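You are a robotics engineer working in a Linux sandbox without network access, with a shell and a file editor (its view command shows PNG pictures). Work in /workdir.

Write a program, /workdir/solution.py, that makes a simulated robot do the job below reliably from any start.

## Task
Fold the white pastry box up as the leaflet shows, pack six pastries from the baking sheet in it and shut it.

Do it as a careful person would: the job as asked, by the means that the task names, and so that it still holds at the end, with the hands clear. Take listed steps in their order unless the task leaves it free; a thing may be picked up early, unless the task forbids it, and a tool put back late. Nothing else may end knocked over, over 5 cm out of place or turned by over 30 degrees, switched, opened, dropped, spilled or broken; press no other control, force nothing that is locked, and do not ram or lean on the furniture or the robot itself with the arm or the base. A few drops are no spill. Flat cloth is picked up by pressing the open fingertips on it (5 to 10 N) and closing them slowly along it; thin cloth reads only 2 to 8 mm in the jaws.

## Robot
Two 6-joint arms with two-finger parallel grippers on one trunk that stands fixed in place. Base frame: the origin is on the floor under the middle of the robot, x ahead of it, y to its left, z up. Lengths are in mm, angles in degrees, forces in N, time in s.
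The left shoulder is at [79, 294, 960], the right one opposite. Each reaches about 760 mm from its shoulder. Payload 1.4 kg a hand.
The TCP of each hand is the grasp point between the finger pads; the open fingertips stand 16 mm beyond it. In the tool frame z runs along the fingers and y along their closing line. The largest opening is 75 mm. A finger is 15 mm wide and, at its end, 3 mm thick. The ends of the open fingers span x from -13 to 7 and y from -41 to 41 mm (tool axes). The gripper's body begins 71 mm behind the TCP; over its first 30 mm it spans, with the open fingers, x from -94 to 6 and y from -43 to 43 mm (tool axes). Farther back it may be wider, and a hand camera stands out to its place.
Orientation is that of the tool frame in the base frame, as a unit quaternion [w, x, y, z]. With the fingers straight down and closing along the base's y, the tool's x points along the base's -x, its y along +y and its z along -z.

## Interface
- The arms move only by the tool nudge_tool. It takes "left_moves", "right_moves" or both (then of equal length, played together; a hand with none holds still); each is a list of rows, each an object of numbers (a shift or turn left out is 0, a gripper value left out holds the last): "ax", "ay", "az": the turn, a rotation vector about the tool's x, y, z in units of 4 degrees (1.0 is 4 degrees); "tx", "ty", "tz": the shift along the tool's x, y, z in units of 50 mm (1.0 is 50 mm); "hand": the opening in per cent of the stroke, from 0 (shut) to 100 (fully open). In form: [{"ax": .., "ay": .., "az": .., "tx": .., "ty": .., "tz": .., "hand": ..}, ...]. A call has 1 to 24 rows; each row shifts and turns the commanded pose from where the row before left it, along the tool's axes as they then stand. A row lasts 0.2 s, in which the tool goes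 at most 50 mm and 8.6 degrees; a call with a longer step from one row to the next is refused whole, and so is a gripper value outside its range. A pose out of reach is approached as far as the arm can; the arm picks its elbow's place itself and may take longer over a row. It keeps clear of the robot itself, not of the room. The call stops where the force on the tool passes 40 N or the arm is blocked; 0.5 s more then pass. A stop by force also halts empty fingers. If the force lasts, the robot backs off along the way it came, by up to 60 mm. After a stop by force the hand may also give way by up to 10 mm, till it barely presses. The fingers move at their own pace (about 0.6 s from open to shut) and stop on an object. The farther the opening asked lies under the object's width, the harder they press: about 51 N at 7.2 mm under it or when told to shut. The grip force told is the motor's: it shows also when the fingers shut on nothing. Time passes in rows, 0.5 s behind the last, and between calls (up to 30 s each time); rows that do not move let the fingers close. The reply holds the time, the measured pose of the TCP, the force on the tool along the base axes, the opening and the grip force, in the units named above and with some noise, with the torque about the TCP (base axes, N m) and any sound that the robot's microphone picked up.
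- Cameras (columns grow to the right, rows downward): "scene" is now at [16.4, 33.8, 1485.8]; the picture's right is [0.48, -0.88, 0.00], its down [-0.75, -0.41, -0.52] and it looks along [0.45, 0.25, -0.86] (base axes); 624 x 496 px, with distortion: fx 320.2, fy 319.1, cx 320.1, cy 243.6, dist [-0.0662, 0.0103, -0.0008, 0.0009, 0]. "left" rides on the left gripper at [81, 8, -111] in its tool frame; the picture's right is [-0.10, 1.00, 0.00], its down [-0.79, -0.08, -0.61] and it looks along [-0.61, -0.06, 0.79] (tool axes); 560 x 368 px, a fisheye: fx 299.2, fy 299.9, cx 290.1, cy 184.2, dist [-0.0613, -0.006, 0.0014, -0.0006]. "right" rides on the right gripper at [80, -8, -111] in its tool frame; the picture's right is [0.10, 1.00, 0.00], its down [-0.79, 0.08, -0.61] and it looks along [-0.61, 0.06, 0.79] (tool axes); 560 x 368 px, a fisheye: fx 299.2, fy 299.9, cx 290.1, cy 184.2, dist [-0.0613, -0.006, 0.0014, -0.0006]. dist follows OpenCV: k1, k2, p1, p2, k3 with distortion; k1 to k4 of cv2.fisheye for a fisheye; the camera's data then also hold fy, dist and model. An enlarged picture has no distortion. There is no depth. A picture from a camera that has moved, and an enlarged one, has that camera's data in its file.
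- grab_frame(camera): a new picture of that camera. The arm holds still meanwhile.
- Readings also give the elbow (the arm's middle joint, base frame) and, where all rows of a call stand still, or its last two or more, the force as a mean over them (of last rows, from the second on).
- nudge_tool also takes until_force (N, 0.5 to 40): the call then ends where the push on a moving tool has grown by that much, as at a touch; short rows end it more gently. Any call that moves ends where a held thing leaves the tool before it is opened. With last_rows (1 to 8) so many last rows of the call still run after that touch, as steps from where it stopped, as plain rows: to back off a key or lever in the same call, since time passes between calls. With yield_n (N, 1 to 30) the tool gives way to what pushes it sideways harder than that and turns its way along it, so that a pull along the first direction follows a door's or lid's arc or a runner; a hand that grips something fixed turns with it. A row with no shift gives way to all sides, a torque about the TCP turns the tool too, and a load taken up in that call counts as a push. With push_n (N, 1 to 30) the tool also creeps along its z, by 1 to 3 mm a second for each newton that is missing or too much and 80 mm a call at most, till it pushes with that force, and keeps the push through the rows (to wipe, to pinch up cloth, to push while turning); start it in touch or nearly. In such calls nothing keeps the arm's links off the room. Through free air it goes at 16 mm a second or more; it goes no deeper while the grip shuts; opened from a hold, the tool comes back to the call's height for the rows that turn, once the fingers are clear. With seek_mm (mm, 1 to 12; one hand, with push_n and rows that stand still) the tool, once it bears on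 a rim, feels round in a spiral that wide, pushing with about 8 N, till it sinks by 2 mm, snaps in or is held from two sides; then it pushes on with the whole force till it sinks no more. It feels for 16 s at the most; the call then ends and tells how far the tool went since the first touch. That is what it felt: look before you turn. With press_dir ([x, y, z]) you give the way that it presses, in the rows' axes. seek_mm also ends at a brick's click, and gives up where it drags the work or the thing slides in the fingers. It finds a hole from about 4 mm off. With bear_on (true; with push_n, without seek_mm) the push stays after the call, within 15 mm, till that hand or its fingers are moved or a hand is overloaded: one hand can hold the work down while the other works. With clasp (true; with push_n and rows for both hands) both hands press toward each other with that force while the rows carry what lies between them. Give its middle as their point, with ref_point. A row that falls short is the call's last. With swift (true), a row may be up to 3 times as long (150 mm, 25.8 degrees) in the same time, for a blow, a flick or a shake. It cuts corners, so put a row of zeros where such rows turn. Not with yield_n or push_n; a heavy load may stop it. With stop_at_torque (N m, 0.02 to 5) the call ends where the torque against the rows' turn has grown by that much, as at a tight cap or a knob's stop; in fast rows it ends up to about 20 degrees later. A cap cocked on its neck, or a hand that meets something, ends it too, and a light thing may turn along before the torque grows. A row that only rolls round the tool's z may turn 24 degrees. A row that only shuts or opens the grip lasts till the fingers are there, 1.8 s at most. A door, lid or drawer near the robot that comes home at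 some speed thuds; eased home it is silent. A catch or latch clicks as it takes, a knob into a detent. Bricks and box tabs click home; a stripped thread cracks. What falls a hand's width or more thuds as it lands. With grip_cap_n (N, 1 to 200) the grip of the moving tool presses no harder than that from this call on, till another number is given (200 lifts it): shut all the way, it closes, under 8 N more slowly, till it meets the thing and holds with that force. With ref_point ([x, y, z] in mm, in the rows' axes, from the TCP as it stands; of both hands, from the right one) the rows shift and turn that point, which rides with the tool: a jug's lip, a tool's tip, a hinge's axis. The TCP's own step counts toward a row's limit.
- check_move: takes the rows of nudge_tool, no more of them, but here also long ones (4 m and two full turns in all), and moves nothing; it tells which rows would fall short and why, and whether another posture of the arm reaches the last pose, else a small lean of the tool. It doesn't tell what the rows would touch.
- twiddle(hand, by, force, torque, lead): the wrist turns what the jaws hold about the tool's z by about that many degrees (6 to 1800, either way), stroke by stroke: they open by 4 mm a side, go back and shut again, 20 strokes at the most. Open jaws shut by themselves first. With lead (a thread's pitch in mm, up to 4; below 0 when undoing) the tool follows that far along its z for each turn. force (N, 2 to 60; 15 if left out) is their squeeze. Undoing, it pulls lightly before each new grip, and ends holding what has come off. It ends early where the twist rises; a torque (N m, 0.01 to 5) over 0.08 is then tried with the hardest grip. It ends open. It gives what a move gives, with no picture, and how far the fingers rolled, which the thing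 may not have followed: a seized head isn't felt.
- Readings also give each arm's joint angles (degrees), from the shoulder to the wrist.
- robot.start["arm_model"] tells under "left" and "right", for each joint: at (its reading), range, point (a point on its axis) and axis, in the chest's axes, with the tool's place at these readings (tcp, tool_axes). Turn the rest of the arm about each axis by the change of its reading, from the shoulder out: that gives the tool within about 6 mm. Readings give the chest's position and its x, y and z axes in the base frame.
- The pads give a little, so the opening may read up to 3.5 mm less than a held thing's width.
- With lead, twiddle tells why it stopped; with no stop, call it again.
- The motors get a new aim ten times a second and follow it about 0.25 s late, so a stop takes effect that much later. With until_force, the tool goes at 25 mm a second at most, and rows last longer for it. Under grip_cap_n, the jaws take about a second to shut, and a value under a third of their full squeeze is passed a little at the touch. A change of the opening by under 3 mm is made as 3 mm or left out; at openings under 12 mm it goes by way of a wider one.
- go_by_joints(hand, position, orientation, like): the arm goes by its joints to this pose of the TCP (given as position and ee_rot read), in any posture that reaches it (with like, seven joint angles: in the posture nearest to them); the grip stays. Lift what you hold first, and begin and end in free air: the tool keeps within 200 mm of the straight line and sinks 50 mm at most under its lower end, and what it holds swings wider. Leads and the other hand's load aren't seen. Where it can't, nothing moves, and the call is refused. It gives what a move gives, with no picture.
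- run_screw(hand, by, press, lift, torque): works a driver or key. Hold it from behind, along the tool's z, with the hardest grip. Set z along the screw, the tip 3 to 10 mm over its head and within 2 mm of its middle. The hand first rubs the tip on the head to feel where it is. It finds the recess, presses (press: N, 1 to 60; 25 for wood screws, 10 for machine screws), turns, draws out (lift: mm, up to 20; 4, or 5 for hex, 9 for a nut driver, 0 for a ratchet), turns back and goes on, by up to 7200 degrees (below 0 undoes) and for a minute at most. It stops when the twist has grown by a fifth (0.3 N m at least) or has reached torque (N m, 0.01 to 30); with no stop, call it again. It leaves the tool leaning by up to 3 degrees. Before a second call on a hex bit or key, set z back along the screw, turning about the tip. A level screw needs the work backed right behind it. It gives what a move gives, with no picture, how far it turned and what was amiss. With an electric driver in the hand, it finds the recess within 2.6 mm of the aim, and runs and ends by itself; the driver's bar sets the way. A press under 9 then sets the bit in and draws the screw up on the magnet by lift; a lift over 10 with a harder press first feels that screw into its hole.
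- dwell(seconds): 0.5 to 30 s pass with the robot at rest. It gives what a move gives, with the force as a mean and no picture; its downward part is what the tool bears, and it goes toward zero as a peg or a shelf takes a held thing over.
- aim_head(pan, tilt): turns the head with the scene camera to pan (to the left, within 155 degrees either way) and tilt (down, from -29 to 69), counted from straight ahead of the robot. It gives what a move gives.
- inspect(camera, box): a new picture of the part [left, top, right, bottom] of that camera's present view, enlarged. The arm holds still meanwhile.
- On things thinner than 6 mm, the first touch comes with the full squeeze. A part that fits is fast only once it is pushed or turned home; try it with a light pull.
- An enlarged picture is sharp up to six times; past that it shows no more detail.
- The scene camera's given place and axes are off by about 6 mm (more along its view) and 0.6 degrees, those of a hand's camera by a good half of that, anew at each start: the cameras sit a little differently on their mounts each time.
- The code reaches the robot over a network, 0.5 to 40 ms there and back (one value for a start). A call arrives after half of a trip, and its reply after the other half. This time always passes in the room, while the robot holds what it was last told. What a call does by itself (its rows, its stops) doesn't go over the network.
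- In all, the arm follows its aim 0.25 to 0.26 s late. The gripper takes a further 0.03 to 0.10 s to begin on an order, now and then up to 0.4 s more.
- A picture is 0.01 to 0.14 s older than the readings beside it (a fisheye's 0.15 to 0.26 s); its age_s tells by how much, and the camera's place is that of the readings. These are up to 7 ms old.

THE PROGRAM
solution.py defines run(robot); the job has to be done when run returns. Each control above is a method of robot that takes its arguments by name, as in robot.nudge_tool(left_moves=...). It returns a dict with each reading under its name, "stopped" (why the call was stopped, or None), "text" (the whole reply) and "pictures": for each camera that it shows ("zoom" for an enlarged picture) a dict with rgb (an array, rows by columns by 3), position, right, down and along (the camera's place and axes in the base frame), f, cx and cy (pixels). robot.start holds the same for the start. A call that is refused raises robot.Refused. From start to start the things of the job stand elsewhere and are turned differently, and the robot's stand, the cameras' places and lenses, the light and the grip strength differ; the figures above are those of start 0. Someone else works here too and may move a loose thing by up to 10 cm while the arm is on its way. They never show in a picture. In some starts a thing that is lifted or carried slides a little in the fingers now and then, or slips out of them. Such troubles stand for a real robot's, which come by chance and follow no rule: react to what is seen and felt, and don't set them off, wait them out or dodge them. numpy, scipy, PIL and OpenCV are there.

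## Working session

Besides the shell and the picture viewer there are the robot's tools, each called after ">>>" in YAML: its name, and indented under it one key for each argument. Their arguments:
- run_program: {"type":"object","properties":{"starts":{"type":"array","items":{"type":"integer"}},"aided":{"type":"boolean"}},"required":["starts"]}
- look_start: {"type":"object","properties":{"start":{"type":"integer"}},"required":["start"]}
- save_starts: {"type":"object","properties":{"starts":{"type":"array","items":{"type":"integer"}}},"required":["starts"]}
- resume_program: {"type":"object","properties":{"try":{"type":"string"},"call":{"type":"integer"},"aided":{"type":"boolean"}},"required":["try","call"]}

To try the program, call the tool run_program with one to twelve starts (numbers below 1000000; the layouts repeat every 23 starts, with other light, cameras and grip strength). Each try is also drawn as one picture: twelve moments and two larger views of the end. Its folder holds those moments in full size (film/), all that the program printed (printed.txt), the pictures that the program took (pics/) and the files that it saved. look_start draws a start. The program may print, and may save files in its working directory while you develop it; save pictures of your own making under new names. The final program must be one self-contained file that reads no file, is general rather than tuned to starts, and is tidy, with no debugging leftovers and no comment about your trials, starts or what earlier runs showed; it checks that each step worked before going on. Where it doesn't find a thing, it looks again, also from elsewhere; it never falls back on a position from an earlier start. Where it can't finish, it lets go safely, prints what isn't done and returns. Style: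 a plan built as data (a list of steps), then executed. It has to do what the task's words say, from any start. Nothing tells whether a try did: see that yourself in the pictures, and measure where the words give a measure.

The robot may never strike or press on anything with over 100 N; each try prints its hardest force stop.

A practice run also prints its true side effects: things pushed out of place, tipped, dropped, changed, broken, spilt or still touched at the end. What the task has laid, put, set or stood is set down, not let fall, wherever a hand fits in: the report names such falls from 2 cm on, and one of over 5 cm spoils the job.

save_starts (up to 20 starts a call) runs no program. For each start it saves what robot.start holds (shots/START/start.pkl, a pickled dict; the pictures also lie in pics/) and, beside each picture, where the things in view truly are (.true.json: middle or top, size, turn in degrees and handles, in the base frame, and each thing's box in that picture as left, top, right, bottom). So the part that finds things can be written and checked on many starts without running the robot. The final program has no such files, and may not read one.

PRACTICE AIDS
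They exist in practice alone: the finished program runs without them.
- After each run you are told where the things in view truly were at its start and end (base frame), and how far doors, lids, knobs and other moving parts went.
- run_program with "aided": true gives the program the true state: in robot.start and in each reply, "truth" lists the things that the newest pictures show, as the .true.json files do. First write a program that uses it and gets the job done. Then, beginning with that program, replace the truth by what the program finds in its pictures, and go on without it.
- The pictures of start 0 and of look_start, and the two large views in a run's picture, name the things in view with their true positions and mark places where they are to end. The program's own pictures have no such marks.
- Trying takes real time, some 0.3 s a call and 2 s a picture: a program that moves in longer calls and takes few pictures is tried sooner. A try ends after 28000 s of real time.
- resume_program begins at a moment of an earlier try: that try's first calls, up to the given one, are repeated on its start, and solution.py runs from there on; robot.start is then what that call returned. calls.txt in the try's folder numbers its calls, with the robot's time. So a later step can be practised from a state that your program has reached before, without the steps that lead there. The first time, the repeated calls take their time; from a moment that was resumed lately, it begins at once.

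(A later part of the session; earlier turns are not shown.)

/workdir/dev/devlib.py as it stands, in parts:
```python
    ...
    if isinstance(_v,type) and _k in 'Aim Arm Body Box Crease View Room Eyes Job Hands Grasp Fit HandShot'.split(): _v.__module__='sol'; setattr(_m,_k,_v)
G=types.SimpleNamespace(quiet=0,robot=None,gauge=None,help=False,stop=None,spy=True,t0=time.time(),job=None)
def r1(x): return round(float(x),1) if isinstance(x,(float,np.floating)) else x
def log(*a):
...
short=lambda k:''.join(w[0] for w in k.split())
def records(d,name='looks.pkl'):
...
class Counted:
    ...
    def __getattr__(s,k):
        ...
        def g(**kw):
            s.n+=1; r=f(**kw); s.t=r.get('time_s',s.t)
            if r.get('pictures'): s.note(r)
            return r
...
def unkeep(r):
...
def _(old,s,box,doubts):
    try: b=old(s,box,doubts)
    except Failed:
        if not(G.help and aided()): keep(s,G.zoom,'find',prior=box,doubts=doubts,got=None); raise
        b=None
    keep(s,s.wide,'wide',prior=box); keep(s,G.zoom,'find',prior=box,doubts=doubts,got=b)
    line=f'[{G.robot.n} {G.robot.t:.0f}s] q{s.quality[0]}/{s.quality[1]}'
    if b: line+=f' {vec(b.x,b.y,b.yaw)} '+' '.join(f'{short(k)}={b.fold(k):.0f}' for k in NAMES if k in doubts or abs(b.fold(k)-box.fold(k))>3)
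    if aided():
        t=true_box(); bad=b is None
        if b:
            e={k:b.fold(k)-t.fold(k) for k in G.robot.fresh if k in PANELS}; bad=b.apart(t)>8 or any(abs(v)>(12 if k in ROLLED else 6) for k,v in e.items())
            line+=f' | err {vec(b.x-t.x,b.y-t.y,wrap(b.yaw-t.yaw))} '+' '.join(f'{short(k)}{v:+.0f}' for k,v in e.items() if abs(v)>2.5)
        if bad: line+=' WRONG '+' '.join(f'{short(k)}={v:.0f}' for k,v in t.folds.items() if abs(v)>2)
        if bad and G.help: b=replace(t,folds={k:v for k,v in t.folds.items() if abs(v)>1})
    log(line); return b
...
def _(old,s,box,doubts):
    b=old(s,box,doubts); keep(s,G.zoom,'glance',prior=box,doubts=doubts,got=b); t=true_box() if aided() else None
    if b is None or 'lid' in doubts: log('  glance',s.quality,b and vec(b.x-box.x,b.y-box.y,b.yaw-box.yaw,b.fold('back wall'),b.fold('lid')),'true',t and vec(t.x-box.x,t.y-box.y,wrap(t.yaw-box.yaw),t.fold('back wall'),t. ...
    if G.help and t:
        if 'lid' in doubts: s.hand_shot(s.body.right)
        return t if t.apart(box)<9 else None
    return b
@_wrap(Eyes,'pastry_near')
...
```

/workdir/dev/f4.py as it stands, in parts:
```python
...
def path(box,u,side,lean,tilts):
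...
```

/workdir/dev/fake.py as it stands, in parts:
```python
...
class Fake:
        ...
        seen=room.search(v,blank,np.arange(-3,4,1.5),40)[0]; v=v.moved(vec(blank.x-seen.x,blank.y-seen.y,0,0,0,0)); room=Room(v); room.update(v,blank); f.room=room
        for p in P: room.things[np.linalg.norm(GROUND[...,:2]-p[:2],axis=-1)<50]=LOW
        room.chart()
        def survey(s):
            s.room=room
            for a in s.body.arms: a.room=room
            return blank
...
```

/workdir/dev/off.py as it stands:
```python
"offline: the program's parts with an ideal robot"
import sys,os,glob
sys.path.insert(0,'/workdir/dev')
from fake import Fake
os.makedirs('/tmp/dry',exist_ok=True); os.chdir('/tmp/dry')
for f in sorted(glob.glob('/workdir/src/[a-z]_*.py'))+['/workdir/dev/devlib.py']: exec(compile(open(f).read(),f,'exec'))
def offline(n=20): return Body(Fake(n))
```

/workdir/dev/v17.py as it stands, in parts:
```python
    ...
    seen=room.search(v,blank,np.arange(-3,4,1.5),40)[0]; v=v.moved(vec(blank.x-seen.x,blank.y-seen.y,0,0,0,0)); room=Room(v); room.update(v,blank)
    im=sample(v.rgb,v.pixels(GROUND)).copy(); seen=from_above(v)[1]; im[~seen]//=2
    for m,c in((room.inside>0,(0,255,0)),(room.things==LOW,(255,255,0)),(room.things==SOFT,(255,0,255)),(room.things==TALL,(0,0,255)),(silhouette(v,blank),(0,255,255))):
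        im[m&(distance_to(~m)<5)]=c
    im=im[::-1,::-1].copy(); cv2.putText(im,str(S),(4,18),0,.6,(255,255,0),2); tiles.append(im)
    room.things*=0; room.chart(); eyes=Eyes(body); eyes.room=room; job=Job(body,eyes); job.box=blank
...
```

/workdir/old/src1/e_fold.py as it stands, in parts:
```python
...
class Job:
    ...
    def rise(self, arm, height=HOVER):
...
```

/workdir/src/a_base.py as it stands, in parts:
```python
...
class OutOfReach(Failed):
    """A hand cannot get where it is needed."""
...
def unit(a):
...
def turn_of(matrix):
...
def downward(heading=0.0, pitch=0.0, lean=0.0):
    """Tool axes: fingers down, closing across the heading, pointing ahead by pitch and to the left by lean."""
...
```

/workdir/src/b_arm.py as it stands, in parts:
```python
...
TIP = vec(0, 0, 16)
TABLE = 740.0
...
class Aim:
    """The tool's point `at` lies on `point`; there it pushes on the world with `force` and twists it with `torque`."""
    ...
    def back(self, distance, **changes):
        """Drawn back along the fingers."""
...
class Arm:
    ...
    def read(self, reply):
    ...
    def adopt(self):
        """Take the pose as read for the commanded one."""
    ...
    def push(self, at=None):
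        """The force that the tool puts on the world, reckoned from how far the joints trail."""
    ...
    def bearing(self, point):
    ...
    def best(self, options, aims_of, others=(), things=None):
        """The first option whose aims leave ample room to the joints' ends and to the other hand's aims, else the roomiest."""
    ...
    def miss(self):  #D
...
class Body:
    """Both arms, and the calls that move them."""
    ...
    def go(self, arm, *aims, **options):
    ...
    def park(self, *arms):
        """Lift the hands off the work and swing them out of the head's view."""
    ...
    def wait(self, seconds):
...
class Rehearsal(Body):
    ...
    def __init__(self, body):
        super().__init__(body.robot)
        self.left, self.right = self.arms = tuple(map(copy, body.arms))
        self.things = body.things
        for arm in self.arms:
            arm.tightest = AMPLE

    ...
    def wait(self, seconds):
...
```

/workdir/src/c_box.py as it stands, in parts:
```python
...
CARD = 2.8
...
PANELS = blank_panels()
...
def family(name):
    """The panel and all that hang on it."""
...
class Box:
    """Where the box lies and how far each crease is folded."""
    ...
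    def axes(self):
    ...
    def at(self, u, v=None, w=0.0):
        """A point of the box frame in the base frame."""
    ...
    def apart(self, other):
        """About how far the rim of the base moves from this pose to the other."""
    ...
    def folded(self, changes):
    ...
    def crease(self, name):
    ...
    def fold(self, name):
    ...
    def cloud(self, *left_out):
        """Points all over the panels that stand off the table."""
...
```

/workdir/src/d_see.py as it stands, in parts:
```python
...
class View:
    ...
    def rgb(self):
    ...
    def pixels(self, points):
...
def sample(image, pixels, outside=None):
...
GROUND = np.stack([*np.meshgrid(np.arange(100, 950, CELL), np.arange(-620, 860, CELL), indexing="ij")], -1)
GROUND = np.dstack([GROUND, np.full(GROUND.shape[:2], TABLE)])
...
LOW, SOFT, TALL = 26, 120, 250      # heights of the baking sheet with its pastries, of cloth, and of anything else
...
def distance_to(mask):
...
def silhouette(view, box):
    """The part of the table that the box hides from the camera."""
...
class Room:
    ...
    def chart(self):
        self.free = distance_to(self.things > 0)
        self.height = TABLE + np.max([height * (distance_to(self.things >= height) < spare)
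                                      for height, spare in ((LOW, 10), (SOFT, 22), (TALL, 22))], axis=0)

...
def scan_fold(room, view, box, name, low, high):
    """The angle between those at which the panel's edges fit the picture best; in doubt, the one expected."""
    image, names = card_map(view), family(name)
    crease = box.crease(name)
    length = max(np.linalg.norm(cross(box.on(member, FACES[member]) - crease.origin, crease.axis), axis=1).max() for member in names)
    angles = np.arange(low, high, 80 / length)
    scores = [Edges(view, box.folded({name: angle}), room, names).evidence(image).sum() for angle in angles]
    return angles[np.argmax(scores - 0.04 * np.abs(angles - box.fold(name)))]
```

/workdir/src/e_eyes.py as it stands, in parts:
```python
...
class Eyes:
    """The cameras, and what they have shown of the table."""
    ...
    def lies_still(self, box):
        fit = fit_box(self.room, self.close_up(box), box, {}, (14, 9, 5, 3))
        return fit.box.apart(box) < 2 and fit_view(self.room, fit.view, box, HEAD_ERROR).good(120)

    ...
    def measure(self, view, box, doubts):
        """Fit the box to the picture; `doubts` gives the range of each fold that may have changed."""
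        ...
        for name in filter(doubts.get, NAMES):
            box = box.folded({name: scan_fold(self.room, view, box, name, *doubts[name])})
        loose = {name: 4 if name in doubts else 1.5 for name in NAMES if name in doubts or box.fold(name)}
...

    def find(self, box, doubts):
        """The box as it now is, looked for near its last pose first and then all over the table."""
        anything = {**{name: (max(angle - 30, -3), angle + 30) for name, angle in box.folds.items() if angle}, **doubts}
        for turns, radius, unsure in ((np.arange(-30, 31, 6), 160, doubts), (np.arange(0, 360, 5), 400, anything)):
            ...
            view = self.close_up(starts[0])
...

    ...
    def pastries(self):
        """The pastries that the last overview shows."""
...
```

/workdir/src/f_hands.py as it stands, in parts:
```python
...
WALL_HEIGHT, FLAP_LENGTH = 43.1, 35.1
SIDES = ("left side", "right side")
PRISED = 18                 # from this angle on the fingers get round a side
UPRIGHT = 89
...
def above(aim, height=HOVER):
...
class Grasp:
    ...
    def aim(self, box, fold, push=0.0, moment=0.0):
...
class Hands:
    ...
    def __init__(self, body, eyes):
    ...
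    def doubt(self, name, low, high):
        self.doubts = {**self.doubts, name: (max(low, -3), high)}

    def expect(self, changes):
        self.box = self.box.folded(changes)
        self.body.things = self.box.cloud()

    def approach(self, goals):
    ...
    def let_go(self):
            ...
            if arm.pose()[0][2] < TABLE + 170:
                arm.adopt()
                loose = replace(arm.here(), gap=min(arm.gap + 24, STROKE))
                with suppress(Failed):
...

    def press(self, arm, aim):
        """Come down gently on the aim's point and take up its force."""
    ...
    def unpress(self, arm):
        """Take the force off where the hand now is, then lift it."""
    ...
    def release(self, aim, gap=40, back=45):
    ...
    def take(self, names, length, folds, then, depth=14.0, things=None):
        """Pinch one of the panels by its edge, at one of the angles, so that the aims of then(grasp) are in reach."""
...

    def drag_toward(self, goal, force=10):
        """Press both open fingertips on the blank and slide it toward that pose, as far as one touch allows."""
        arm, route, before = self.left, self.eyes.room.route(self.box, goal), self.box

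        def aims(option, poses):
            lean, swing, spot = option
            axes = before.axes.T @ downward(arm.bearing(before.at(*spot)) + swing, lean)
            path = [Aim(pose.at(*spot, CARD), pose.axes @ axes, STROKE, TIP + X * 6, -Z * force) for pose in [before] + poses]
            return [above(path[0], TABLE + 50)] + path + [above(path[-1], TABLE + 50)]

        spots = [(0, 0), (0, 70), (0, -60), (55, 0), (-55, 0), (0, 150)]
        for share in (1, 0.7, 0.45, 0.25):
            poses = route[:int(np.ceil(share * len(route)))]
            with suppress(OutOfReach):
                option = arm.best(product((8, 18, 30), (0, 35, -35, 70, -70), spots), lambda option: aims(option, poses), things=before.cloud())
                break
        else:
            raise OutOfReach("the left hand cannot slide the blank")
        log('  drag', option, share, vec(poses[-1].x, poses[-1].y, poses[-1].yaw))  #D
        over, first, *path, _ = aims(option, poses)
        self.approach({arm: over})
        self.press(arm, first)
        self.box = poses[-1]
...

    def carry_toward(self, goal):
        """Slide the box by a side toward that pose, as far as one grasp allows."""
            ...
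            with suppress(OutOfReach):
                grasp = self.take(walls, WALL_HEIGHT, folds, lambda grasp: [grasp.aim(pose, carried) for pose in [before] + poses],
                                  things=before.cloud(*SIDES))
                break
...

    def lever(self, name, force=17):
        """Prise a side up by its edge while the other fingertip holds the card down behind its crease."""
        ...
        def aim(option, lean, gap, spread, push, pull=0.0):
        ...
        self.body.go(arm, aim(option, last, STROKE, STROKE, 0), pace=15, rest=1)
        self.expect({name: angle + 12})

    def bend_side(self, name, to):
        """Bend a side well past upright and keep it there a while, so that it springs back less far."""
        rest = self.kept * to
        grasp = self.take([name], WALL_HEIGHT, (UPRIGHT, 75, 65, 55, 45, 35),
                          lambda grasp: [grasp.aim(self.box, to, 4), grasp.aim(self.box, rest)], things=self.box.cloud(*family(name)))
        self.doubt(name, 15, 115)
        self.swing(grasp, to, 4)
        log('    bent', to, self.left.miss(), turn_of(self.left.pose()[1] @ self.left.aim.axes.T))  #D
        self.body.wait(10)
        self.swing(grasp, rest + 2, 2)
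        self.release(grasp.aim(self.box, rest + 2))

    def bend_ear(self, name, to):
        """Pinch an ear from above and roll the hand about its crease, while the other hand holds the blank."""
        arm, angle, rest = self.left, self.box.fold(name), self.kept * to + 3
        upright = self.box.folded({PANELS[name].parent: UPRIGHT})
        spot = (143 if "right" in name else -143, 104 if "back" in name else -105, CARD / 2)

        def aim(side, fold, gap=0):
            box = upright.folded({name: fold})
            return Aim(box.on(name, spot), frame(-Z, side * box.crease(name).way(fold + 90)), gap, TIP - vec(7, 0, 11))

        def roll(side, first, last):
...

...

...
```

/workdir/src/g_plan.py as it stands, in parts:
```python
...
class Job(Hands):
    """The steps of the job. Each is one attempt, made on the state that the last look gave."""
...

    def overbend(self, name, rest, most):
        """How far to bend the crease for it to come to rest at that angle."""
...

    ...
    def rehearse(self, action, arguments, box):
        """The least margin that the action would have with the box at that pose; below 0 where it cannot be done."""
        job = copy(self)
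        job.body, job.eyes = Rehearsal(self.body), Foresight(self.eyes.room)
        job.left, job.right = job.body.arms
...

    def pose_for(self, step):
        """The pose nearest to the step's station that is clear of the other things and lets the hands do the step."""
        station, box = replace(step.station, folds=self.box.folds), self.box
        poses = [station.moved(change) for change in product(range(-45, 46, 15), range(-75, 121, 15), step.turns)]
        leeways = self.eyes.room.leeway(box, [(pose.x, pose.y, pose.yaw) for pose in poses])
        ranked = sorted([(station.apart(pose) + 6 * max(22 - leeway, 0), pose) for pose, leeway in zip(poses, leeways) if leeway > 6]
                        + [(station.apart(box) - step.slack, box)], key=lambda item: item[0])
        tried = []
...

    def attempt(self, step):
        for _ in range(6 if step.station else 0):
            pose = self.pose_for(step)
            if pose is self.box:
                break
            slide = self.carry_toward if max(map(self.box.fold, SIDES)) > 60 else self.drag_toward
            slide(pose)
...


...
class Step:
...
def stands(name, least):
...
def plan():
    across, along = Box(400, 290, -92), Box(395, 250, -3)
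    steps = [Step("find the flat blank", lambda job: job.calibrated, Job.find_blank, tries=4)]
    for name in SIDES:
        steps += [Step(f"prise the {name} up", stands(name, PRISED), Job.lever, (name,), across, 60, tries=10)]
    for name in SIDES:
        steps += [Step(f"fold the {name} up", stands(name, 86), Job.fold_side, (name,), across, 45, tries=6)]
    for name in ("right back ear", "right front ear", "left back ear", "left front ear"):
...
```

```bash
cd /workdir; cat > dev/lg <<'E'
#!/bin/bash
# lg RUN_START [from-step [to-step]]
awk -v a=${2:-0} -v b=${3:-99} '/^== /{n=$2} n>=a&&n<=b' /workdir/runs/${1%_*}_start${1#*_}/log.txt | sed -E "s/Grasp\(name=|length=|, depth|side=|along=|slant=//g; s/ +/ /g" | cut -c1-${W:-170}
E
for s in 2 15 21; do echo "#### $s"; dev/lg 060_$s 2 | awk '/ drag \(/{skip=3} {if(skip>0){skip--}else print}' | grep -v "pose \[400. 290. -92.\] margin 12" | uniq | head -42; done; tail -qn1 runs/060_*/log.txt
```

```text
#### 2
== 2 prise the right side up (call 228)
 lever ((50.0), -1) 0.0 gap 43.6 exp 51.6 [-0.1 -5.1 0.9]
FAILED prise the right side up a move was stopped in row 8 (left hand): the arm was blocked (hand on something outside); the commanded pose is now the measured one
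ASTRAY left [-0.5 -1.2 0.6 -2.1 -1.5 0.2]
[318 455s] q314/333 [439.1 262.3 -45.5] rs=3 | err [ 0.9 0.6 -0.5] 
 lever ((25.0), -1) 3.8 gap 45.6 exp 51.3 [ 3.2 -0.2 0.6]
[409 586s] q309/328 [432.6 270.6 -46.9] rs=5 | err [ 0.9 0.7 -0.3] 
 lever ((25.0), -1) 4.5 gap 43.8 exp 51.3 [2.2 0.8 0.5]
FAILED prise the right side up a move was stopped in row 4 (left hand): the force on the tool passed its limit at 40 N (the readings are from after the stop); the command
[499 712s] q306/326 [429. 274.2 -47.5] rs=6 | err [ 1. 0.4 -0.4] 
 lever ((25.0), -1) 6.3 gap 64.0 exp 68.0 [-0.7 0.9 0.2]
[590 832s] q304/323 [424.6 279.5 -49.1] rs=10 | err [ 0.9 0.5 -0.4] 
 lever ((25.0), -1) 9.6 gap 65.2 exp 68.0 [-1.7 0.8 -0.5]
[681 950s] q305/323 [420.1 285.6 -50.3] rs=15 | err [ 0.9 0.6 -0.7] 
 lever ((25.0), -1) 13.6 gap 64.0 exp 68.0 [-1.8 -1.3 0.1]
[770 1068s] q297/316 [411.4 299.2 -52.7] rs=23 | err [ 0.9 0.6 -0.7] 
== 3 fold the left side up (call 770)
 take ('left side', 43.1, -1, 0, 0=14.0), 75)
 pinch 2.2 [ 1.4 -4.2 4.8] [ 0.7 0.1 -2.1]
 bent 131.6 [ 2. -5.4 2.2] [-0.3 0.1 0.1]
[850 1187s] q286/308 [407.8 293.5 -54.2] ls=77 | err [ 1.1 0.9 -0.4] 
 take ('left side', 43.1, -1, 0, 0=14.0), 89)
 pinch 2.2 [ 1.1 -2.8 3.1] [ 0.5 -0.2 -1.9]
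[863 1203s] q237/239 [405.9 285.6 -91.7] ls=77 | err [ 1.4 1.1 -0.5] 
 pose [405.9 285.6 -91.7] here margin 15.0 of 1
 take ('left side', 43.1, -1, 0, 0=14.0), 89)
 pinch 2.4 [-0.4 -3.7 2.1] [ 0.2 -0.2 -1.3]
 bent 151.6 [ 0.8 -2.6 6.1] [-0.2 0.4 0.3]
[877 1233s] q210/240 [407.9 279. -91.7] ls=87 | err [ 1.5 1.3 -0.4] lfe+12 lbe+12 WRONG lfe=-12 ls=88 lbe=-12 rs=23
== 4 fold the right side up (call 877)
 pose [406.4 277.7 -91.3] here margin 12.8 of 1
 take ('right side', 43.1, 1, 42, 0=14.0), 55)
 pinch 2.4 [-3.9 7.3 4.5] [ 0.1 -1.5 -2. ]
 bent 153.9 [0.6 1.1 7.2] [ 1.6 0.5 -0.6]
[891 1268s] q314/418 [409.7 275. -90.9] rs=86 | err [ 1.2 1.3 -0.3] 
 pose [409.7 275. -90.9] here margin 2.0 of 25
FAILED fold the right side up there is no place for the box at which the hands can do this
[893 1268s] q310/417 [409.7 275. -90.9] | err [ 1.3 1.3 -0.3] 
 pose [409.7 275. -90.9] here margin 2.0 of 25
FAILED fold the right side up there is no place for the box at which the hands can do this
[895 1268s] q310/417 [409.8 275. -90.9] | err [ 1.3 1.3 -0.3] 
 pose [409.8 275. -90.9] here margin 2.0 of 25
#### 15
== 2 prise the right side up (call 258)
 lever ((25.0), 1) 0.0 gap 46.5 exp 51.6 [-0.1 -1.4 3.5]
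FAILED prise the right side up a move was stopped in row 8 (left hand): the arm was blocked (hand on something outside); the commanded pose is now the measured one
[348 529s] q308/331 [406.5 292. -26.8] rs=12 | err [-0.3 0.2 -0.3] 
[361 546s] q315/339 [408.2 290.7 -27.5] | err [-0.4 0.2 -0.3] 
 lever ((25.0), 1) 12.1 gap 66.6 exp 68.0 [0.4 6.1 2.6]
FAILED prise the right side up a move was stopped in row 7 (left hand): the arm was blocked; the commanded pose is now the measured one
ASTRAY left [-0.3 -1. 1.7 -3.4 -0.7 -0.7]
[439 663s] q318/341 [397.5 297.6 -29.8] rs=29 | err [-0.1 0.6 -0. ] 
== 3 fold the left side up (call 439)
 take ('left side', 43.1, -1, 42, 0=14.0), 65)
 pinch 2.5 [ 1.6 -3.9 4. ] [-0. 0.4 -2.3]
 bent 131.6 [-0.6 -2.1 1.3] [-0.7 -0.4 0.7]
[531 802s] q313/347 [406.2 291.4 -29.5] ls=76 | err [-0. 0.6 -0.3] 
 take ('left side', 43.1, -1, 0, 0=14.0), 89)
 pinch 2.3 [-0.4 -0.8 0.4] [-0.2 0.4 -0.3]
[544 819s] q277/284 [403.9 285.6 -91.4] ls=77 | err [-0.3 1.1 -0.4] 
 pose [403.9 285.6 -91.4] here margin 15.0 of 1
 take ('left side', 43.1, -1, 0, 0=14.0), 89)
 pinch 2.2 [-0.7 -0.6 2. ] [-0.2 0.3 -0.6]
 bent 151.9 [ 0.2 -0.3 7.4] [-0.6 0. 0.2]
[558 849s] q253/284 [406.3 281.9 -91.5] ls=88 | err [-0.4 1.2 -0.2] lfe+12 lbe+12 WRONG lfe=-12 ls=88 lbe=-12 rs=28
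== 4 fold the right side up (call 558)
 pose [406.7 280.7 -91.3] here margin 14.2 of 1
 take ('right side', 43.1, 1, 0, 0=14.0), 65)
 pinch 2.3 [-2. 4.9 4. ] [-0.6 -0.8 -1. ]
 bent 153.6 [0.1 0.6 8.6] [ 0.2 0.4 -0. ]
[572 884s] q360/461 [405.8 279.8 -90.8] rs=86 | err [-0.2 1.3 -0.3] rfe+8 WRONG lfe=-12 ls=88 lbe=-12 rfe=-8 rs=28
 pose [406.1 278.5 -90.5] here margin 12.5 of 1
 take ('right side', 43.1, 1, 0, 0=14.0), 65)
 glance (23, 53) None true [-0. -0. -0.1 -0.2 0.2]
 pinch 0.0 [ 0.8 -1.4 2.8] [-0.6 0.6 -0.7]
FAILED fold the right side up the fingers missed the card
[583 902s] q316/357 [405.8 282.5 -91.2] rs=74 | err [-0.4 0.8 -0.3] 
 pose [405.8 282.5 -91.2] here margin 2.0 of 25
FAILED fold the right side up there is no place for the box at which the hands can do this
[585 902s] q316/355 [405.8 282.6 -91.2] | err [-0.4 0.9 -0.3] 
 pose [405.8 282.6 -91.2] here margin 2.0 of 25
FAILED fold the right side up there is no place for the box at which the hands can do this
[587 902s] q315/355 [405.8 282.6 -91.2] | err [-0.4 0.9 -0.3] 
 pose [405.8 282.6 -91.2] here margin 2.0 of 25
FAILED fold the right side up there is no place for the box at which the hands can do this
#### 21
== 2 prise the right side up (call 229)
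 lever ((25.0), -1) 0.0 gap 52.1 exp 51.6 [1.5 0.8 0.3]
[320 454s] q290/311 [400. 271.9 -49.5] rs=13 | err [ 0.1 0.2 -0.1] 
 lever ((25.0), -1) 14.0 gap 70.8 exp 68.0 [1.5 3. 0.2]
[411 578s] q268/291 [397.6 274.7 -50.1] rs=38 | err [ 0.2 -0.1 -0.1] 
== 3 fold the left side up (call 411)
 take ('left side', 43.1, -1, 0, 0=14.0), 65)
 pinch 2.4 [-2.1 -0.1 0.3] [ 0. -0.2 -3.1]
 bent 131.6 [-2.3 1.4 1.5] [-1.1 -0. 0.9]
[503 710s] q261/281 [395.6 279.2 -50.2] ls=76 | err [ 0. 0.2 -0.1] 
 take ('left side', 43.1, -1, 0, 0=14.0), 89)
 pinch 2.4 [-2.1 2.9 -2.8] [-0.4 0.5 1.4]
[516 727s] q234/235 [398.2 294. -91.3] ls=77 | err [0.4 0.3 0.2] 
 pose [398.2 294. -91.3] here margin 15.0 of 1
 take ('left side', 43.1, -1, 0, 0=14.0), 89)
 pinch 2.4 [-5.7 4.3 -5.1] [-0.1 -0.3 3.3]
 bent 152.3 [-1.7 6.8 2.9] [-1.4 -0.5 1.3]
[530 757s] q210/237 [401.1 295.9 -91.3] ls=88 | err [0.4 0.2 0.2] lfe+14 lbe+14 WRONG lfe=-14 ls=88 lbe=-14 rs=38
== 4 fold the right side up (call 530)
 pose [400.7 295.7 -91.5] here margin 15.0 of 1
 take ('right side', 43.1, 1, 0, 0=14.0), 75)
 pinch 2.4 [-4.8 12.6 0.7] [-0.5 -1.8 1.3]
 bent 153.3 [-2.3 3.5 3. ] [ 0.2 0.4 -0.3]
[544 791s] q311/413 [401.4 301.5 -90.8] rs=89 | err [0.5 0.3 0.1] 
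== 5 fold the right back ear in (call 544)
 pose [395. 250. -3.] margin 12.0 of 1
 take ('left side', 43.1, -1, 0, 0=14.0), 89)
 pinch 2.4 [-6.8 4.5 -7. ] [-0.1 -0.3 4.2]
[557 811s] q357/415 [393.8 260.3 -2.7] ls=87 | err [ 0.5 -0.3 -0.1] rbe+15 WRONG lfe=-14 ls=88 lbe=-14 rs=38 rbe=-15
 pose [393.3 260.7 -2.6] here margin 9.3 of 1
 hold (30, 0, 0, (-45, -140)) [-2. 0.9 3.3] F [ 0.2 0.6 -10.3]
 pinch 0.0 [-0.1 6.8 -3.7] [-2.1 -1. 3.1]
FAILED fold the right back ear in the fingers missed the card
ASTRAY right [ 0.1 -6.4 1.5 -6.4 -0.1 -0.1]
[574 843s] q331/384 [375.5 232.2 -3.9] rs=88 rbe=3 | err [ 0.5 -0.3 -0.2] 
 pose [375.5 232.2 -3.9] here margin 15.0 of 1
 hold (30, 0, 0, (-45, -140)) [-2.6 3. 3.8] F [ 0.3 0.5 -10.5]
ASTRAY left [-0.2 -0.8 2. -2.1 -0.6 -0.1]
 pinch 2.4 [-1.4 2. -2.9] [-0.6 -0.7 1.4]
 bent 151.6 [-1.8 -0.8 -2.1] [-0. -0.1 0. ]
[595 894s] q354/409 [375.3 232.4 -3.8] rs=88 rbe=89 | err [ 0.3 -0.1 -0.1] 
== 6 fold the right front ear in (call 595)
end 1257s real 2393s
end 902s real 1568s
end 1268s real 2538s
end 952s real 2132s
```

```bash
cd /workdir; dev/lg 060_15 0 0 | head -24; cat > dev/v19.py <<'E'
exec(open('/workdir/dev/off.py').read())
tiles=[]
for d in sys.argv[1:]:
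    R=[r for r in records('/workdir/runs/'+d) if r['kind']=='wide']
    for r in (R[0],R[-1]):
        eyes,view=unkeep(r); eyes.wide=view
        P=eyes.pastries(); T=r['pastries']
        print(d,r['n'],len(P),len(T),[ (min(T,key=lambda t:np.linalg.norm(t-p))-p).round()[:2].tolist() for p in P] if T else P)
    im=view.rgb.copy()
    for p in P: cv2.circle(im,tuple(view.pixels(p).round().astype(int)),7,(0,255,0),1)
    im[view.hidden>0]=im[view.hidden>0]//2+np.array([60,0,60],np.uint8)
    tiles.append(im)
cv2.imwrite('/tmp/m.png',np.vstack([np.hstack(tiles[i:i+2]) for i in range(0,len(tiles),2)])[...,::-1])
E
OMP_NUM_THREADS=1 python3 dev/v19.py 060_start{2,11,15,21}
```

```text
== 0 find the flat blank (call 0)
 left 178 186 [ -4.4 -14.7 -11.9]
 left 146 165 [ -3.7 -17.2 -10.5]
 left 187 221 [ -1.2 -23.1 -2.3]
 left 219 250 [ -3.2 -20.9 -14.2]
 left 145 178 [ -6.3 -23. -7.4]
 left 155 186 [ -5.9 -15.9 -5.6]
 left 157 184 [ -6.6 -12. -5.3]
 left 161 224 [-7.3 -9.2 -3. ]
FAILED find the flat blank the left hand did not see the blank where it lay
 left 172 179 [ -4.4 -15.6 -11.6]
 left 146 163 [ -3.4 -17.3 -10. ]
 left 184 223 [ -1.6 -23.6 -2.2]
 left 218 250 [ -3.2 -20.8 -13.9]
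 left 147 179 [ -7.3 -22.6 -7.2]
 left 155 185 [ -6. -16.5 -5.7]
 left 161 184 [ -6.3 -12. -5.1]
 left 160 222 [ -6.5 -10.2 -3.1]
 right 207 275 [ -8.6 -19.6 -2.8]
 right 220 283 [ -8.6 -16.8 3.7]
 right 259 288 [ -5.6 -15.1 -0.5]
 right 162 279 [ -7.8 -17.2 4.8]
 right 232 238 [ -6.3 -16.9 -2. ]
 right 111 112 [ -3.6 -22.4 -3.1]
060_start2 46 6 6 [[-0.0, -3.0], [2.0, -5.0], [4.0, -3.0], [2.0, -4.0], [1.0, -3.0], [0.0, -4.0]]
060_start2 901 6 6 [[0.0, -3.0], [2.0, -4.0], [4.0, -3.0], [2.0, -4.0], [1.0, -3.0], [0.0, -4.0]]
060_start11 48 6 6 [[-1.0, 0.0], [-3.0, -1.0], [-2.0, -4.0], [-2.0, -2.0], [-1.0, -0.0], [1.0, -1.0]]
060_start11 901 6 6 [[-3.0, -1.0], [-0.0, -0.0], [-2.0, -4.0], [-2.0, -2.0], [-1.0, -1.0], [1.0, -1.0]]
060_start15 74 6 6 [[1.0, -2.0], [3.0, -4.0], [0.0, -3.0], [1.0, -3.0], [3.0, -5.0], [3.0, -5.0]]
060_start15 591 6 6 [[1.0, -2.0], [3.0, -4.0], [0.0, -3.0], [0.0, -3.0], [3.0, -5.0], [3.0, -5.0]]
060_start21 47 6 6 [[-3.0, -2.0], [-2.0, -3.0], [-1.0, -3.0], [-1.0, -2.0], [-0.0, -4.0], [-2.0, -1.0]]
060_start21 618 6 6 [[-3.0, -2.0], [-2.0, -3.0], [-1.0, -3.0], [-0.0, -4.0], [-2.0, -2.0], [-2.0, -1.0]]
```

View /tmp/m.png

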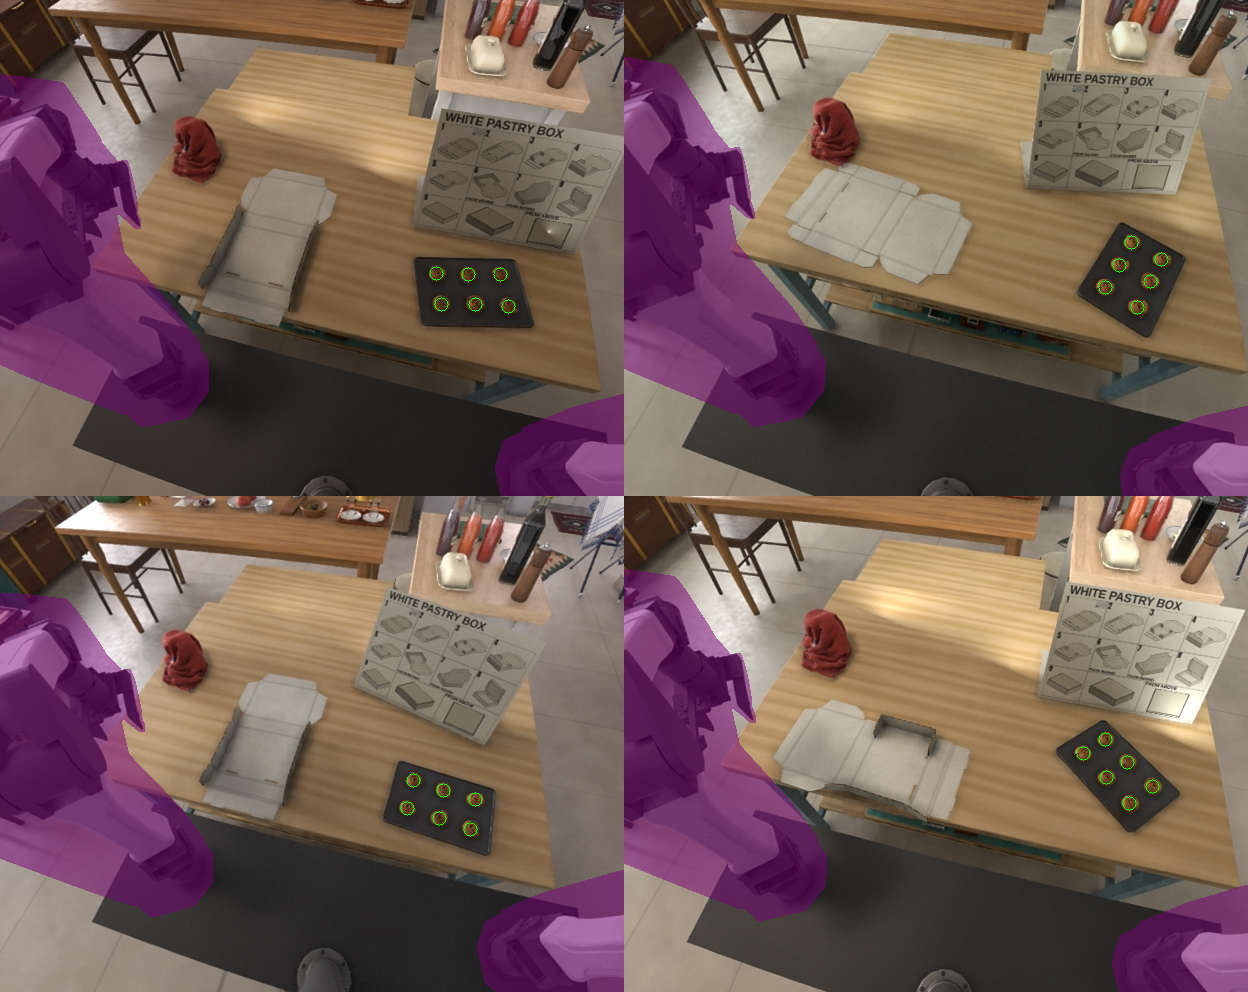

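```bash
cd /workdir; cat > dev/ed.py <<'E'
def edit(name,*pairs):
    p='/workdir/'+name; s=open(p).read()
    for a,b in zip(pairs[::2],pairs[1::2]):
        assert s.count(a)==1,(s.count(a),a)
        s=s.replace(a,b)
    open(p,'w').write(s)
def between(name,a,b,new):
    p='/workdir/'+name; s=open(p).read(); i=s.index(a); j=s.index(b,i+1) if b else len(s)
    open(p,'w').write(s[:i]+new+s[j:])
E
python3 - <<'E'
exec(open('/workdir/dev/ed.py').read())
between('src/f_hands.py','    def drag_toward','    def carry_toward','''    def drag_toward(self, goal, force=10):
        """Press the fingertips on the flat blank and slide it toward that place, which does not turn it."""
        arm, before = self.left, self.box
        goal = replace(before, x=goal.x, y=goal.y)
        friction = 0.4 * force * unit(goal.at(0, 0) - before.at(0, 0))

        def aims(option):
            lean, swing, spot = option
            first = Aim(before.at(*spot, CARD), downward(arm.bearing(before.at(*spot)) + swing, lean), 0, TIP + X * 6, -Z * force)
            last = replace(first, point=goal.at(*spot, CARD), force=first.force + friction)
            return [above(first, TABLE + 60), first, replace(first, force=last.force), last, above(last, TABLE + 60)]

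        spots = [(0, 0), (0, 60), (0, -60), (55, 0), (-55, 0), (0, 170)]
        over, first, *path, _ = aims(arm.best(product((10, 20, 32), (0, 35, -35), spots), aims, things=before.cloud()))
        self.approach({arm: over})
        self.press(arm, first)
        self.box = goal
        self.body.go(arm, *path, pace=18, rest=2)
        log('    dragged', arm.miss(), arm.push())  #D
        self.unpress(arm)

''')
edit('src/f_hands.py',
'''        self.doubts = {**self.doubts, name: (max(low, -3), high)}''',
'''        self.doubts = {**self.doubts, name: (low, high)}''',
'''                arm.adopt()
                loose =''','''                loose =''')
between('src/f_hands.py','    def bend_side','    def bend_ear','''    def bend_side(self, name, to):
        """Bend a side well past upright and keep it there a while, so that it springs back less far; returns how far."""
        rest, ears = self.kept * to, family(name)[1:]
        for most in (to, to - 4, to - 8, to - 14):
            with suppress(OutOfReach):
                grasp = self.take([name], WALL_HEIGHT, (UPRIGHT, 75, 65, 55, 45, 35),
                                  lambda grasp: [grasp.aim(self.box, most, 8), grasp.aim(self.box, rest)], things=self.box.cloud(*family(name)))
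                break
        else:
            raise OutOfReach(f"the left hand cannot bend the {name}")
        self.doubt(name, 15, 115)
        for ear in ears:
            self.doubt(ear, -30, 15)
        self.swing(grasp, 115, 4)
        self.swing(grasp, most, 7)
        log('    bent', to, most, self.left.miss(), turn_of(self.left.pose()[1] @ self.left.aim.axes.T))  #D
        self.body.wait(10 + min(2 * (to - most), 20))
        self.swing(grasp, rest + 2, 2)
        self.expect(dict.fromkeys(ears, -10))
        self.release(grasp.aim(self.box, rest + 2))

''')
edit('src/f_hands.py','so that it springs back less far; returns how far."""','so that it springs back less far."""')
edit('src/e_eyes.py',
'''scan_fold(self.room, view, box, name, *doubts[name])})''','''scan_fold(self.room, view, box, name, *doubts[name])})''',
'''{name: (max(angle - 30, -3), angle + 30) for''','''{name: (angle - 30, angle + 30) for''',
'fit.box.apart(box) < 2 and','fit.box.apart(box) < 5 and')
edit('src/d_see.py','''    angles = np.arange(low, high, 80 / length)''','''    angles = np.arange(max(low, -30 if "ear" in name else -3), high, 80 / length)''')
edit('src/g_plan.py',
'''    def overbend(''','''    def prise_either(self):
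        """Prise up the side that is the easier to reach, going on with one that has begun to rise."""
        def ease(name):
            radius = np.linalg.norm((self.box.crease(name).origin - self.left.points[0])[:2])
            return min(self.rehearse(Job.lever, (name,), self.box), 7) + 2 * (self.box.fold(name) > 5) - radius / 200

        self.lever(max(SIDES, key=ease))

    def overbend(''',
'''        station, box = replace(step.station, folds=self.box.folds), self.box
''','''        box = self.box
        station = replace(step.station, folds=box.folds, yaw=box.yaw if step.station.yaw is None else step.station.yaw)
''',
'''    def pose_for(self, step):''','''    def pose_for(self, step, slack):''',
'''station.apart(box) - step.slack''','''station.apart(box) - slack''',
'''        for _ in range(6 if step.station else 0):
            pose = self.pose_for(step)''','''        for slides in range(5 if step.station else 0):
            pose = self.pose_for(step, step.slack + 15 * slides)''',
'''max(map(self.box.fold, SIDES)) > 60 else''','''max(map(self.box.fold, SIDES)) >= PRISED else''',
'''    steps = [Step("find the flat blank", lambda job: job.calibrated, Job.find_blank, tries=4)]
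''','''    steps = [Step("find the flat blank", lambda job: job.calibrated, Job.find_blank, tries=4),
             Step("prise a side up", lambda job: max(map(job.box.fold, SIDES)) >= PRISED, Job.prise_either, (), Box(400, 280, None), 70,
                  turns=(0,), tries=10)]
''',
'stands(name, 86)','stands(name, 85)')
edit('src/g_plan.py','''        job = copy(self)
''','''        job = copy(self)
''')
edit('src/b_arm.py','''        super().__init__(body.robot)
        self.left''','''        super().__init__(body.robot)
        self.left''')
edit('dev/devlib.py',
'''        if bad and G.help: b=replace(t,folds={k:v for k,v in t.folds.items() if abs(v)>1})''',
'''        if bad and G.help: b=replace(t,folds={**(b or box).folds,**{k:t.fold(k) for k in G.robot.fresh if k in PANELS and (abs(t.fold(k))>1 or (b or box).fold(k))}})''',
'''' '.join(f'{short(k)}={v:.0f}' for k,v in t.folds.items() if abs(v)>2)''','''' '.join(f'{short(k)}={v:.0f}' for k,v in t.folds.items() if abs(v)>2 and k in G.robot.fresh)''',
'''        return t if t.apart(box)<9 else None
''','''        if 'lid' in doubts and 'lid' in G.robot.fresh: return t
        return (b or box) if t.apart(box)<9 else None
''',
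'''            s.n+=1; r=f(**kw)''','''            s.n+=1
            if s.n>G.most: raise SystemError('too many calls')
            r=f(**kw)''',
'G=types.SimpleNamespace(quiet=0,','G=types.SimpleNamespace(most=800,quiet=0,')
E
grep -n "quiet" dev/devlib.py | head; dev/mk 'G.help=True'; (OMP_NUM_THREADS=1 python3 dev/fake.py 11 15 > /tmp/o1 2>&1 & OMP_NUM_THREADS=1 python3 dev/fake.py 21 13 > /tmp/o2 2>&1; wait); cat /tmp/o1 /tmp/o2 | uniq; head -30 /tmp/dry11/log.txt
```

```text
9:G=types.SimpleNamespace(most=800,quiet=0,robot=None,gauge=None,help=False,stop=None,spy=True,t0=time.time(),job=None)
12:    if not G.quiet:
61:    if G.quiet or not G.spy or not aided(): return ''
70:    G.quiet+=1
72:    finally: G.quiet-=1
built
all done
11 pastries 6 DONE 504 calls 1036 s; cpu 33 failed 0 !! 1 carries 12
prise the right side up: the left hand cannot slide the box
Not done: prise the right side up
15 pastries 6 NOT 48 calls 113 s; cpu 23 failed 10 !! 0 carries 10
prise the right side up: the left hand cannot reach [453. 346. 806.]
fold the lid's right wing in: there is no place for the box at which the hands can do this
Not done: fold the lid's right wing in
21 pastries 6 NOT 277 calls 615 s; cpu 16 failed 6 !! 0 carries 5
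all done
13 pastries 6 DONE 487 calls 1010 s; cpu 29 failed 0 !! 4 carries 11
== 0 find the flat blank (call 0)
[21 61s] [518. 181. 147.] leeway 88.8
== 1 prise a side up (call 21)
  pose [400. 280. 147.]  margin 12.0 of 1
    dragged [-4.   1.7 -0.7] [-0.2  0.1 -0.2]
[29 76s] [400. 280. 147.] leeway 43.0
  pose [400. 280. 147.] here margin 15.0 of 1
  lever ((50.0), 1) 0.0 gap 42.6 exp 51.6 [ 0.6  0.1 -2.7]
[38 92s] [400. 280. 147.] leeway 43.0
  pose [400. 280. 147.] here margin 15.0 of 1
  lever ((25.0), 1) 12.0 gap 59.0 exp 68.0 [ 0.8  0.3 -2.6]
[47 107s] [400. 280. 147.] leeway 43.0
== 2 prise the left side up (call 49)
  pose [400. 290. -92.]  margin 12.0 of 1
  route 11 leeway 43.0
  take (Grasp(name='right side', length=43.1, side=-1, along=42, slant=-20, depth=14.0), 55)
  pinch 2.5 [3.8 0.8 4. ] [ 0.1 -0.4 -1.2]
[57 125s] [400.  284.5 202. ] leeway 43.0
  pose [400. 290. -92.]  margin 12.0 of 1
  route 6 leeway 43.0
  take (Grasp(name='right side', length=43.1, side=1, along=-42, slant=0, depth=14.0), 65)
  pinch 2.5 [ 2.9 -2.1  3. ] [ 0.9  0.5 -1.5]
[67 143s] [400. 290. 268.] leeway 43.0
  pose [400. 290. 268.] here margin 15.0 of 1
  lever ((-25.0), 1) 0.0 gap 42.6 exp 51.6 [-0.9 -2.  -1.5]
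[76 160s] [400. 290. 268.] leeway 43.0
  pose [400. 290. 268.] here margin 15.0 of 1
  lever ((-25.0), 1) 12.0 gap 59.0 exp 68.0 [-0.9 -1.9 -1.4]
[85 177s] [400. 290. 268.] leeway 43.0
== 3 prise the right side up (call 89)
```

```bash
cd /workdir; cat > dev/v18.py <<'E'
exec(open('/workdir/dev/off.py').read())
G.quiet=1
class Open(Room):
    def __init__(s):
        s.inside=np.full(GROUND.shape[:2],200.); s.things=np.zeros(GROUND.shape[:2]); s.chart()
room=Open()
body=Body(Fake(20)); eyes=Eyes(body); eyes.room=room; job=Job(body,eyes)
for a in body.arms: a.room=room
body.park(*body.arms)
E
cat > dev/v20.py <<'E'
exec(open('/workdir/dev/v18.py').read())
x=float(sys.argv[1])
for yaw in range(-90,91,20):
    b=Box(x,280,yaw); job.box=b; n='left side'
    print(x,yaw,[r1(job.rehearse(Job.lever,(n,),b.folded({n:a}))) for a in(0,13,24)],[r1(job.rehearse(Job.carry_toward,(Box(400,290,-92,{n:a}),),b.folded({n:a}))) for a in(19,28,38)],flush=True)
E
(OMP_NUM_THREADS=1 python3 dev/v20.py 425 > /tmp/o1 & OMP_NUM_THREADS=1 python3 dev/v20.py 450 > /tmp/o2; wait); paste /tmp/o1 /tmp/o2; grep -A8 "== 2" /tmp/dry21/log.txt | head -20;  grep -B3 -A3 "== 14" /tmp/dry21/log.txt
```

```text
425.0 -90 [12.0, 12.0, 12.0] [12.0, 12.0, 12.0]	450.0 -90 [12.0, 12.0, 12.0] [12.0, 12.0, 12.0]
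425.0 -70 [12.0, 12.0, 12.0] [12.0, 12.0, 12.0]	450.0 -70 [12.0, 12.0, 12.0] [12.0, 12.0, 12.0]
425.0 -50 [12.0, 12.0, 12.0] [12.0, 12.0, 12.0]	450.0 -50 [12.0, 12.0, 12.0] [12.0, 12.0, 12.0]
425.0 -30 [12.0, 12.0, 12.0] [12.0, 12.0, 12.0]	450.0 -30 [12.0, 12.0, 12.0] [12.0, 12.0, 12.0]
425.0 -10 [12.0, 12.0, 12.0] [-1.0, 12.0, 12.0]	450.0 -10 [12.0, 10.6, 11.4] [12.0, 12.0, 12.0]
425.0 10 [12.0, 12.0, 12.0] [-1.0, 4.9, 12.0]	450.0 10 [12.0, 11.9, 12.0] [9.1, 10.3, 12.0]
425.0 30 [12.0, 12.0, 12.0] [12.0, 12.0, 12.0]	450.0 30 [12.0, 12.0, 12.0] [12.0, 12.0, -1.0]
425.0 50 [12.0, 12.0, 12.0] [12.0, 12.0, 12.0]	450.0 50 [12.0, 12.0, 12.0] [12.0, 12.0, 12.0]
425.0 70 [12.0, 12.0, 12.0] [12.0, 12.0, 12.0]	450.0 70 [12.0, 12.0, 12.0] [12.0, 12.0, 12.0]
425.0 90 [12.0, 12.0, 12.0] [12.0, 2.9, 3.1]	450.0 90 [12.0, 12.0, 12.0] [12.0, 3.8, 3.8]
== 2 prise the left side up (call 49)
== 3 prise the right side up (call 49)
  pose [400. 245. -92.]  margin 12.0 of 1
  route 6 leeway 31.0
  take (Grasp(name='left side', length=43.1, side=-1, along=42, slant=-20, depth=14.0), 55)
  pinch 2.5 [3.8 0.7 3.8] [ 0.2 -0.4 -1.2]
FAILED prise the right side up the left hand cannot reach [453. 346. 806.]
[57 121s] [400. 245. -92.] leeway 35.0
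  pose [400. 245. -92.] here margin 15.0 of 1
  pinch 2.5 [-0.5 -4.1  3. ] [-0.1  0.5 -0.2]
    bent 96.1 [-2.2 -0.9 -0.2] [-0.1 -0.1 -0.7]
[277 615s] [460. 245.  15.] leeway 39.0
== 14 fold the lid's right wing in (call 291)
  pose [460. 245.  15.] here margin 2.0 of 1
FAILED fold the lid's right wing in there is no place for the box at which the hands can do this
[277 615s] [460. 245.  15.] leeway 39.0
```

```bash
cd /workdir; python3 - <<'E'
exec(open('/workdir/dev/ed.py').read())
edit('src/f_hands.py','PRISED = 18 ','PRISED = 22 ',
'''lambda grasp: [grasp.aim(pose, carried) for pose in [before] + poses],
                                  things=before.cloud(*SIDES))''',
'''lambda grasp: [grasp.aim(pose, carried) for pose in [before] + poses]
                                  + [grasp.aim(poses[-1], carried).back(45)], things=before.cloud(*SIDES))''',
'self.expect({name: angle + 12})','self.expect({name: angle + 15})')
edit('src/g_plan.py','Box(400, 280, None), 70','Box(440, 280, None), 60','if leeway > 6]','if leeway > -15]')
edit('src/d_see.py','self.free = distance_to(self.things > 0)','self.free = distance_to(self.things > 0) - distance_to(self.things == 0)')
edit('dev/fake.py','''        for p in P: room.things[''','''        L=sorted(glob.glob(f'/workdir/runs/*_start{S}/looks.pkl'))
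        if L: room=f.room=unkeep(next(r for r in records(os.path.dirname(L[-1])) if r['kind']=='find'))[0].room
        for p in P: room.things[''')
E
dev/mk 'G.help=True'; (OMP_NUM_THREADS=1 python3 dev/fake.py 2 15 0 9 > /tmp/o1 2>&1 & OMP_NUM_THREADS=1 python3 dev/fake.py 21 20 12 17 > /tmp/o2 2>&1; wait); cat /tmp/o1 /tmp/o2 | uniq
```

```text
built
all done
2 pastries 6 DONE 496 calls 1030 s; cpu 27 failed 0 !! 4 carries 11
all done
15 pastries 6 DONE 495 calls 1030 s; cpu 30 failed 0 !! 0 carries 11
prise the left side up: there is no place for the box at which the hands can do this
Not done: prise the left side up
0 pastries 6 NOT 40 calls 95 s; cpu 6 failed 10 !! 0 carries 0
prise a side up: there is no place for the box at which the hands can do this
Not done: prise a side up
9 pastries 6 NOT 21 calls 65 s; cpu 2 failed 10 !! 0 carries 0
all done
21 pastries 6 DONE 501 calls 1029 s; cpu 31 failed 0 !! 3 carries 12
prise a side up: there is no place for the box at which the hands can do this
Not done: prise a side up
20 pastries 6 NOT 24 calls 64 s; cpu 4 failed 10 !! 0 carries 0
prise the left side up: there is no place for the box at which the hands can do this
Not done: prise the left side up
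12 pastries 6 NOT 39 calls 98 s; cpu 9 failed 10 !! 0 carries 0
all done
17 pastries 6 DONE 494 calls 1023 s; cpu 29 failed 0 !! 1 carries 11
```

```bash
cd /workdir; python3 - <<'E'
exec(open('/workdir/dev/ed.py').read())
edit('dev/fake.py','''        def survey(s):''','''        im=sample(v.rgb,v.pixels(GROUND)).copy()
        for m,c in((room.inside>0,(0,255,0)),(room.inside>25,(0,155,0)),(room.things==LOW,(255,255,0)),(room.things==SOFT,(255,0,255)),(room.things==TALL,(0,0,255)),(silhouette(v,Box(400,290,-92)),(0,255,255))): im[m&(distance_to(~m)<5)]=c
        cv2.imwrite('room.png',im[::-1,::-1,::-1])
        def survey(s):''')
E
(OMP_NUM_THREADS=1 python3 dev/fake.py 0 9 > /tmp/o1 2>&1 & OMP_NUM_THREADS=1 python3 dev/fake.py 20 12 > /tmp/o2 2>&1; wait); ls -d runs/059*; python3 -c "
import cv2,numpy as np
I=[cv2.resize(cv2.imread(f'/tmp/dry{s}/room.png'),None,fx=1.6,fy=1.6) for s in (0,9,20,12)]
cv2.imwrite('/tmp/m.png',np.vstack([np.hstack(I[:2]),np.hstack(I[2:])]))"; grep -m2 pose /tmp/dry{9,20}/log.txt
```

```text
runs/059_start10
runs/059_start11
runs/059_start13
runs/059_start16
runs/059_start17
runs/059_start22
runs/059_start5
runs/059_start8
/tmp/dry9/log.txt:  pose [436.  98. -72.] here margin 2.0 of 1
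/tmp/dry9/log.txt:  pose [436.  98. -72.] here margin 2.0 of 1
/tmp/dry20/log.txt:  pose [400. 192. -70.] here margin 2.0 of 1
/tmp/dry20/log.txt:  pose [400. 192. -70.] here margin 2.0 of 1
```

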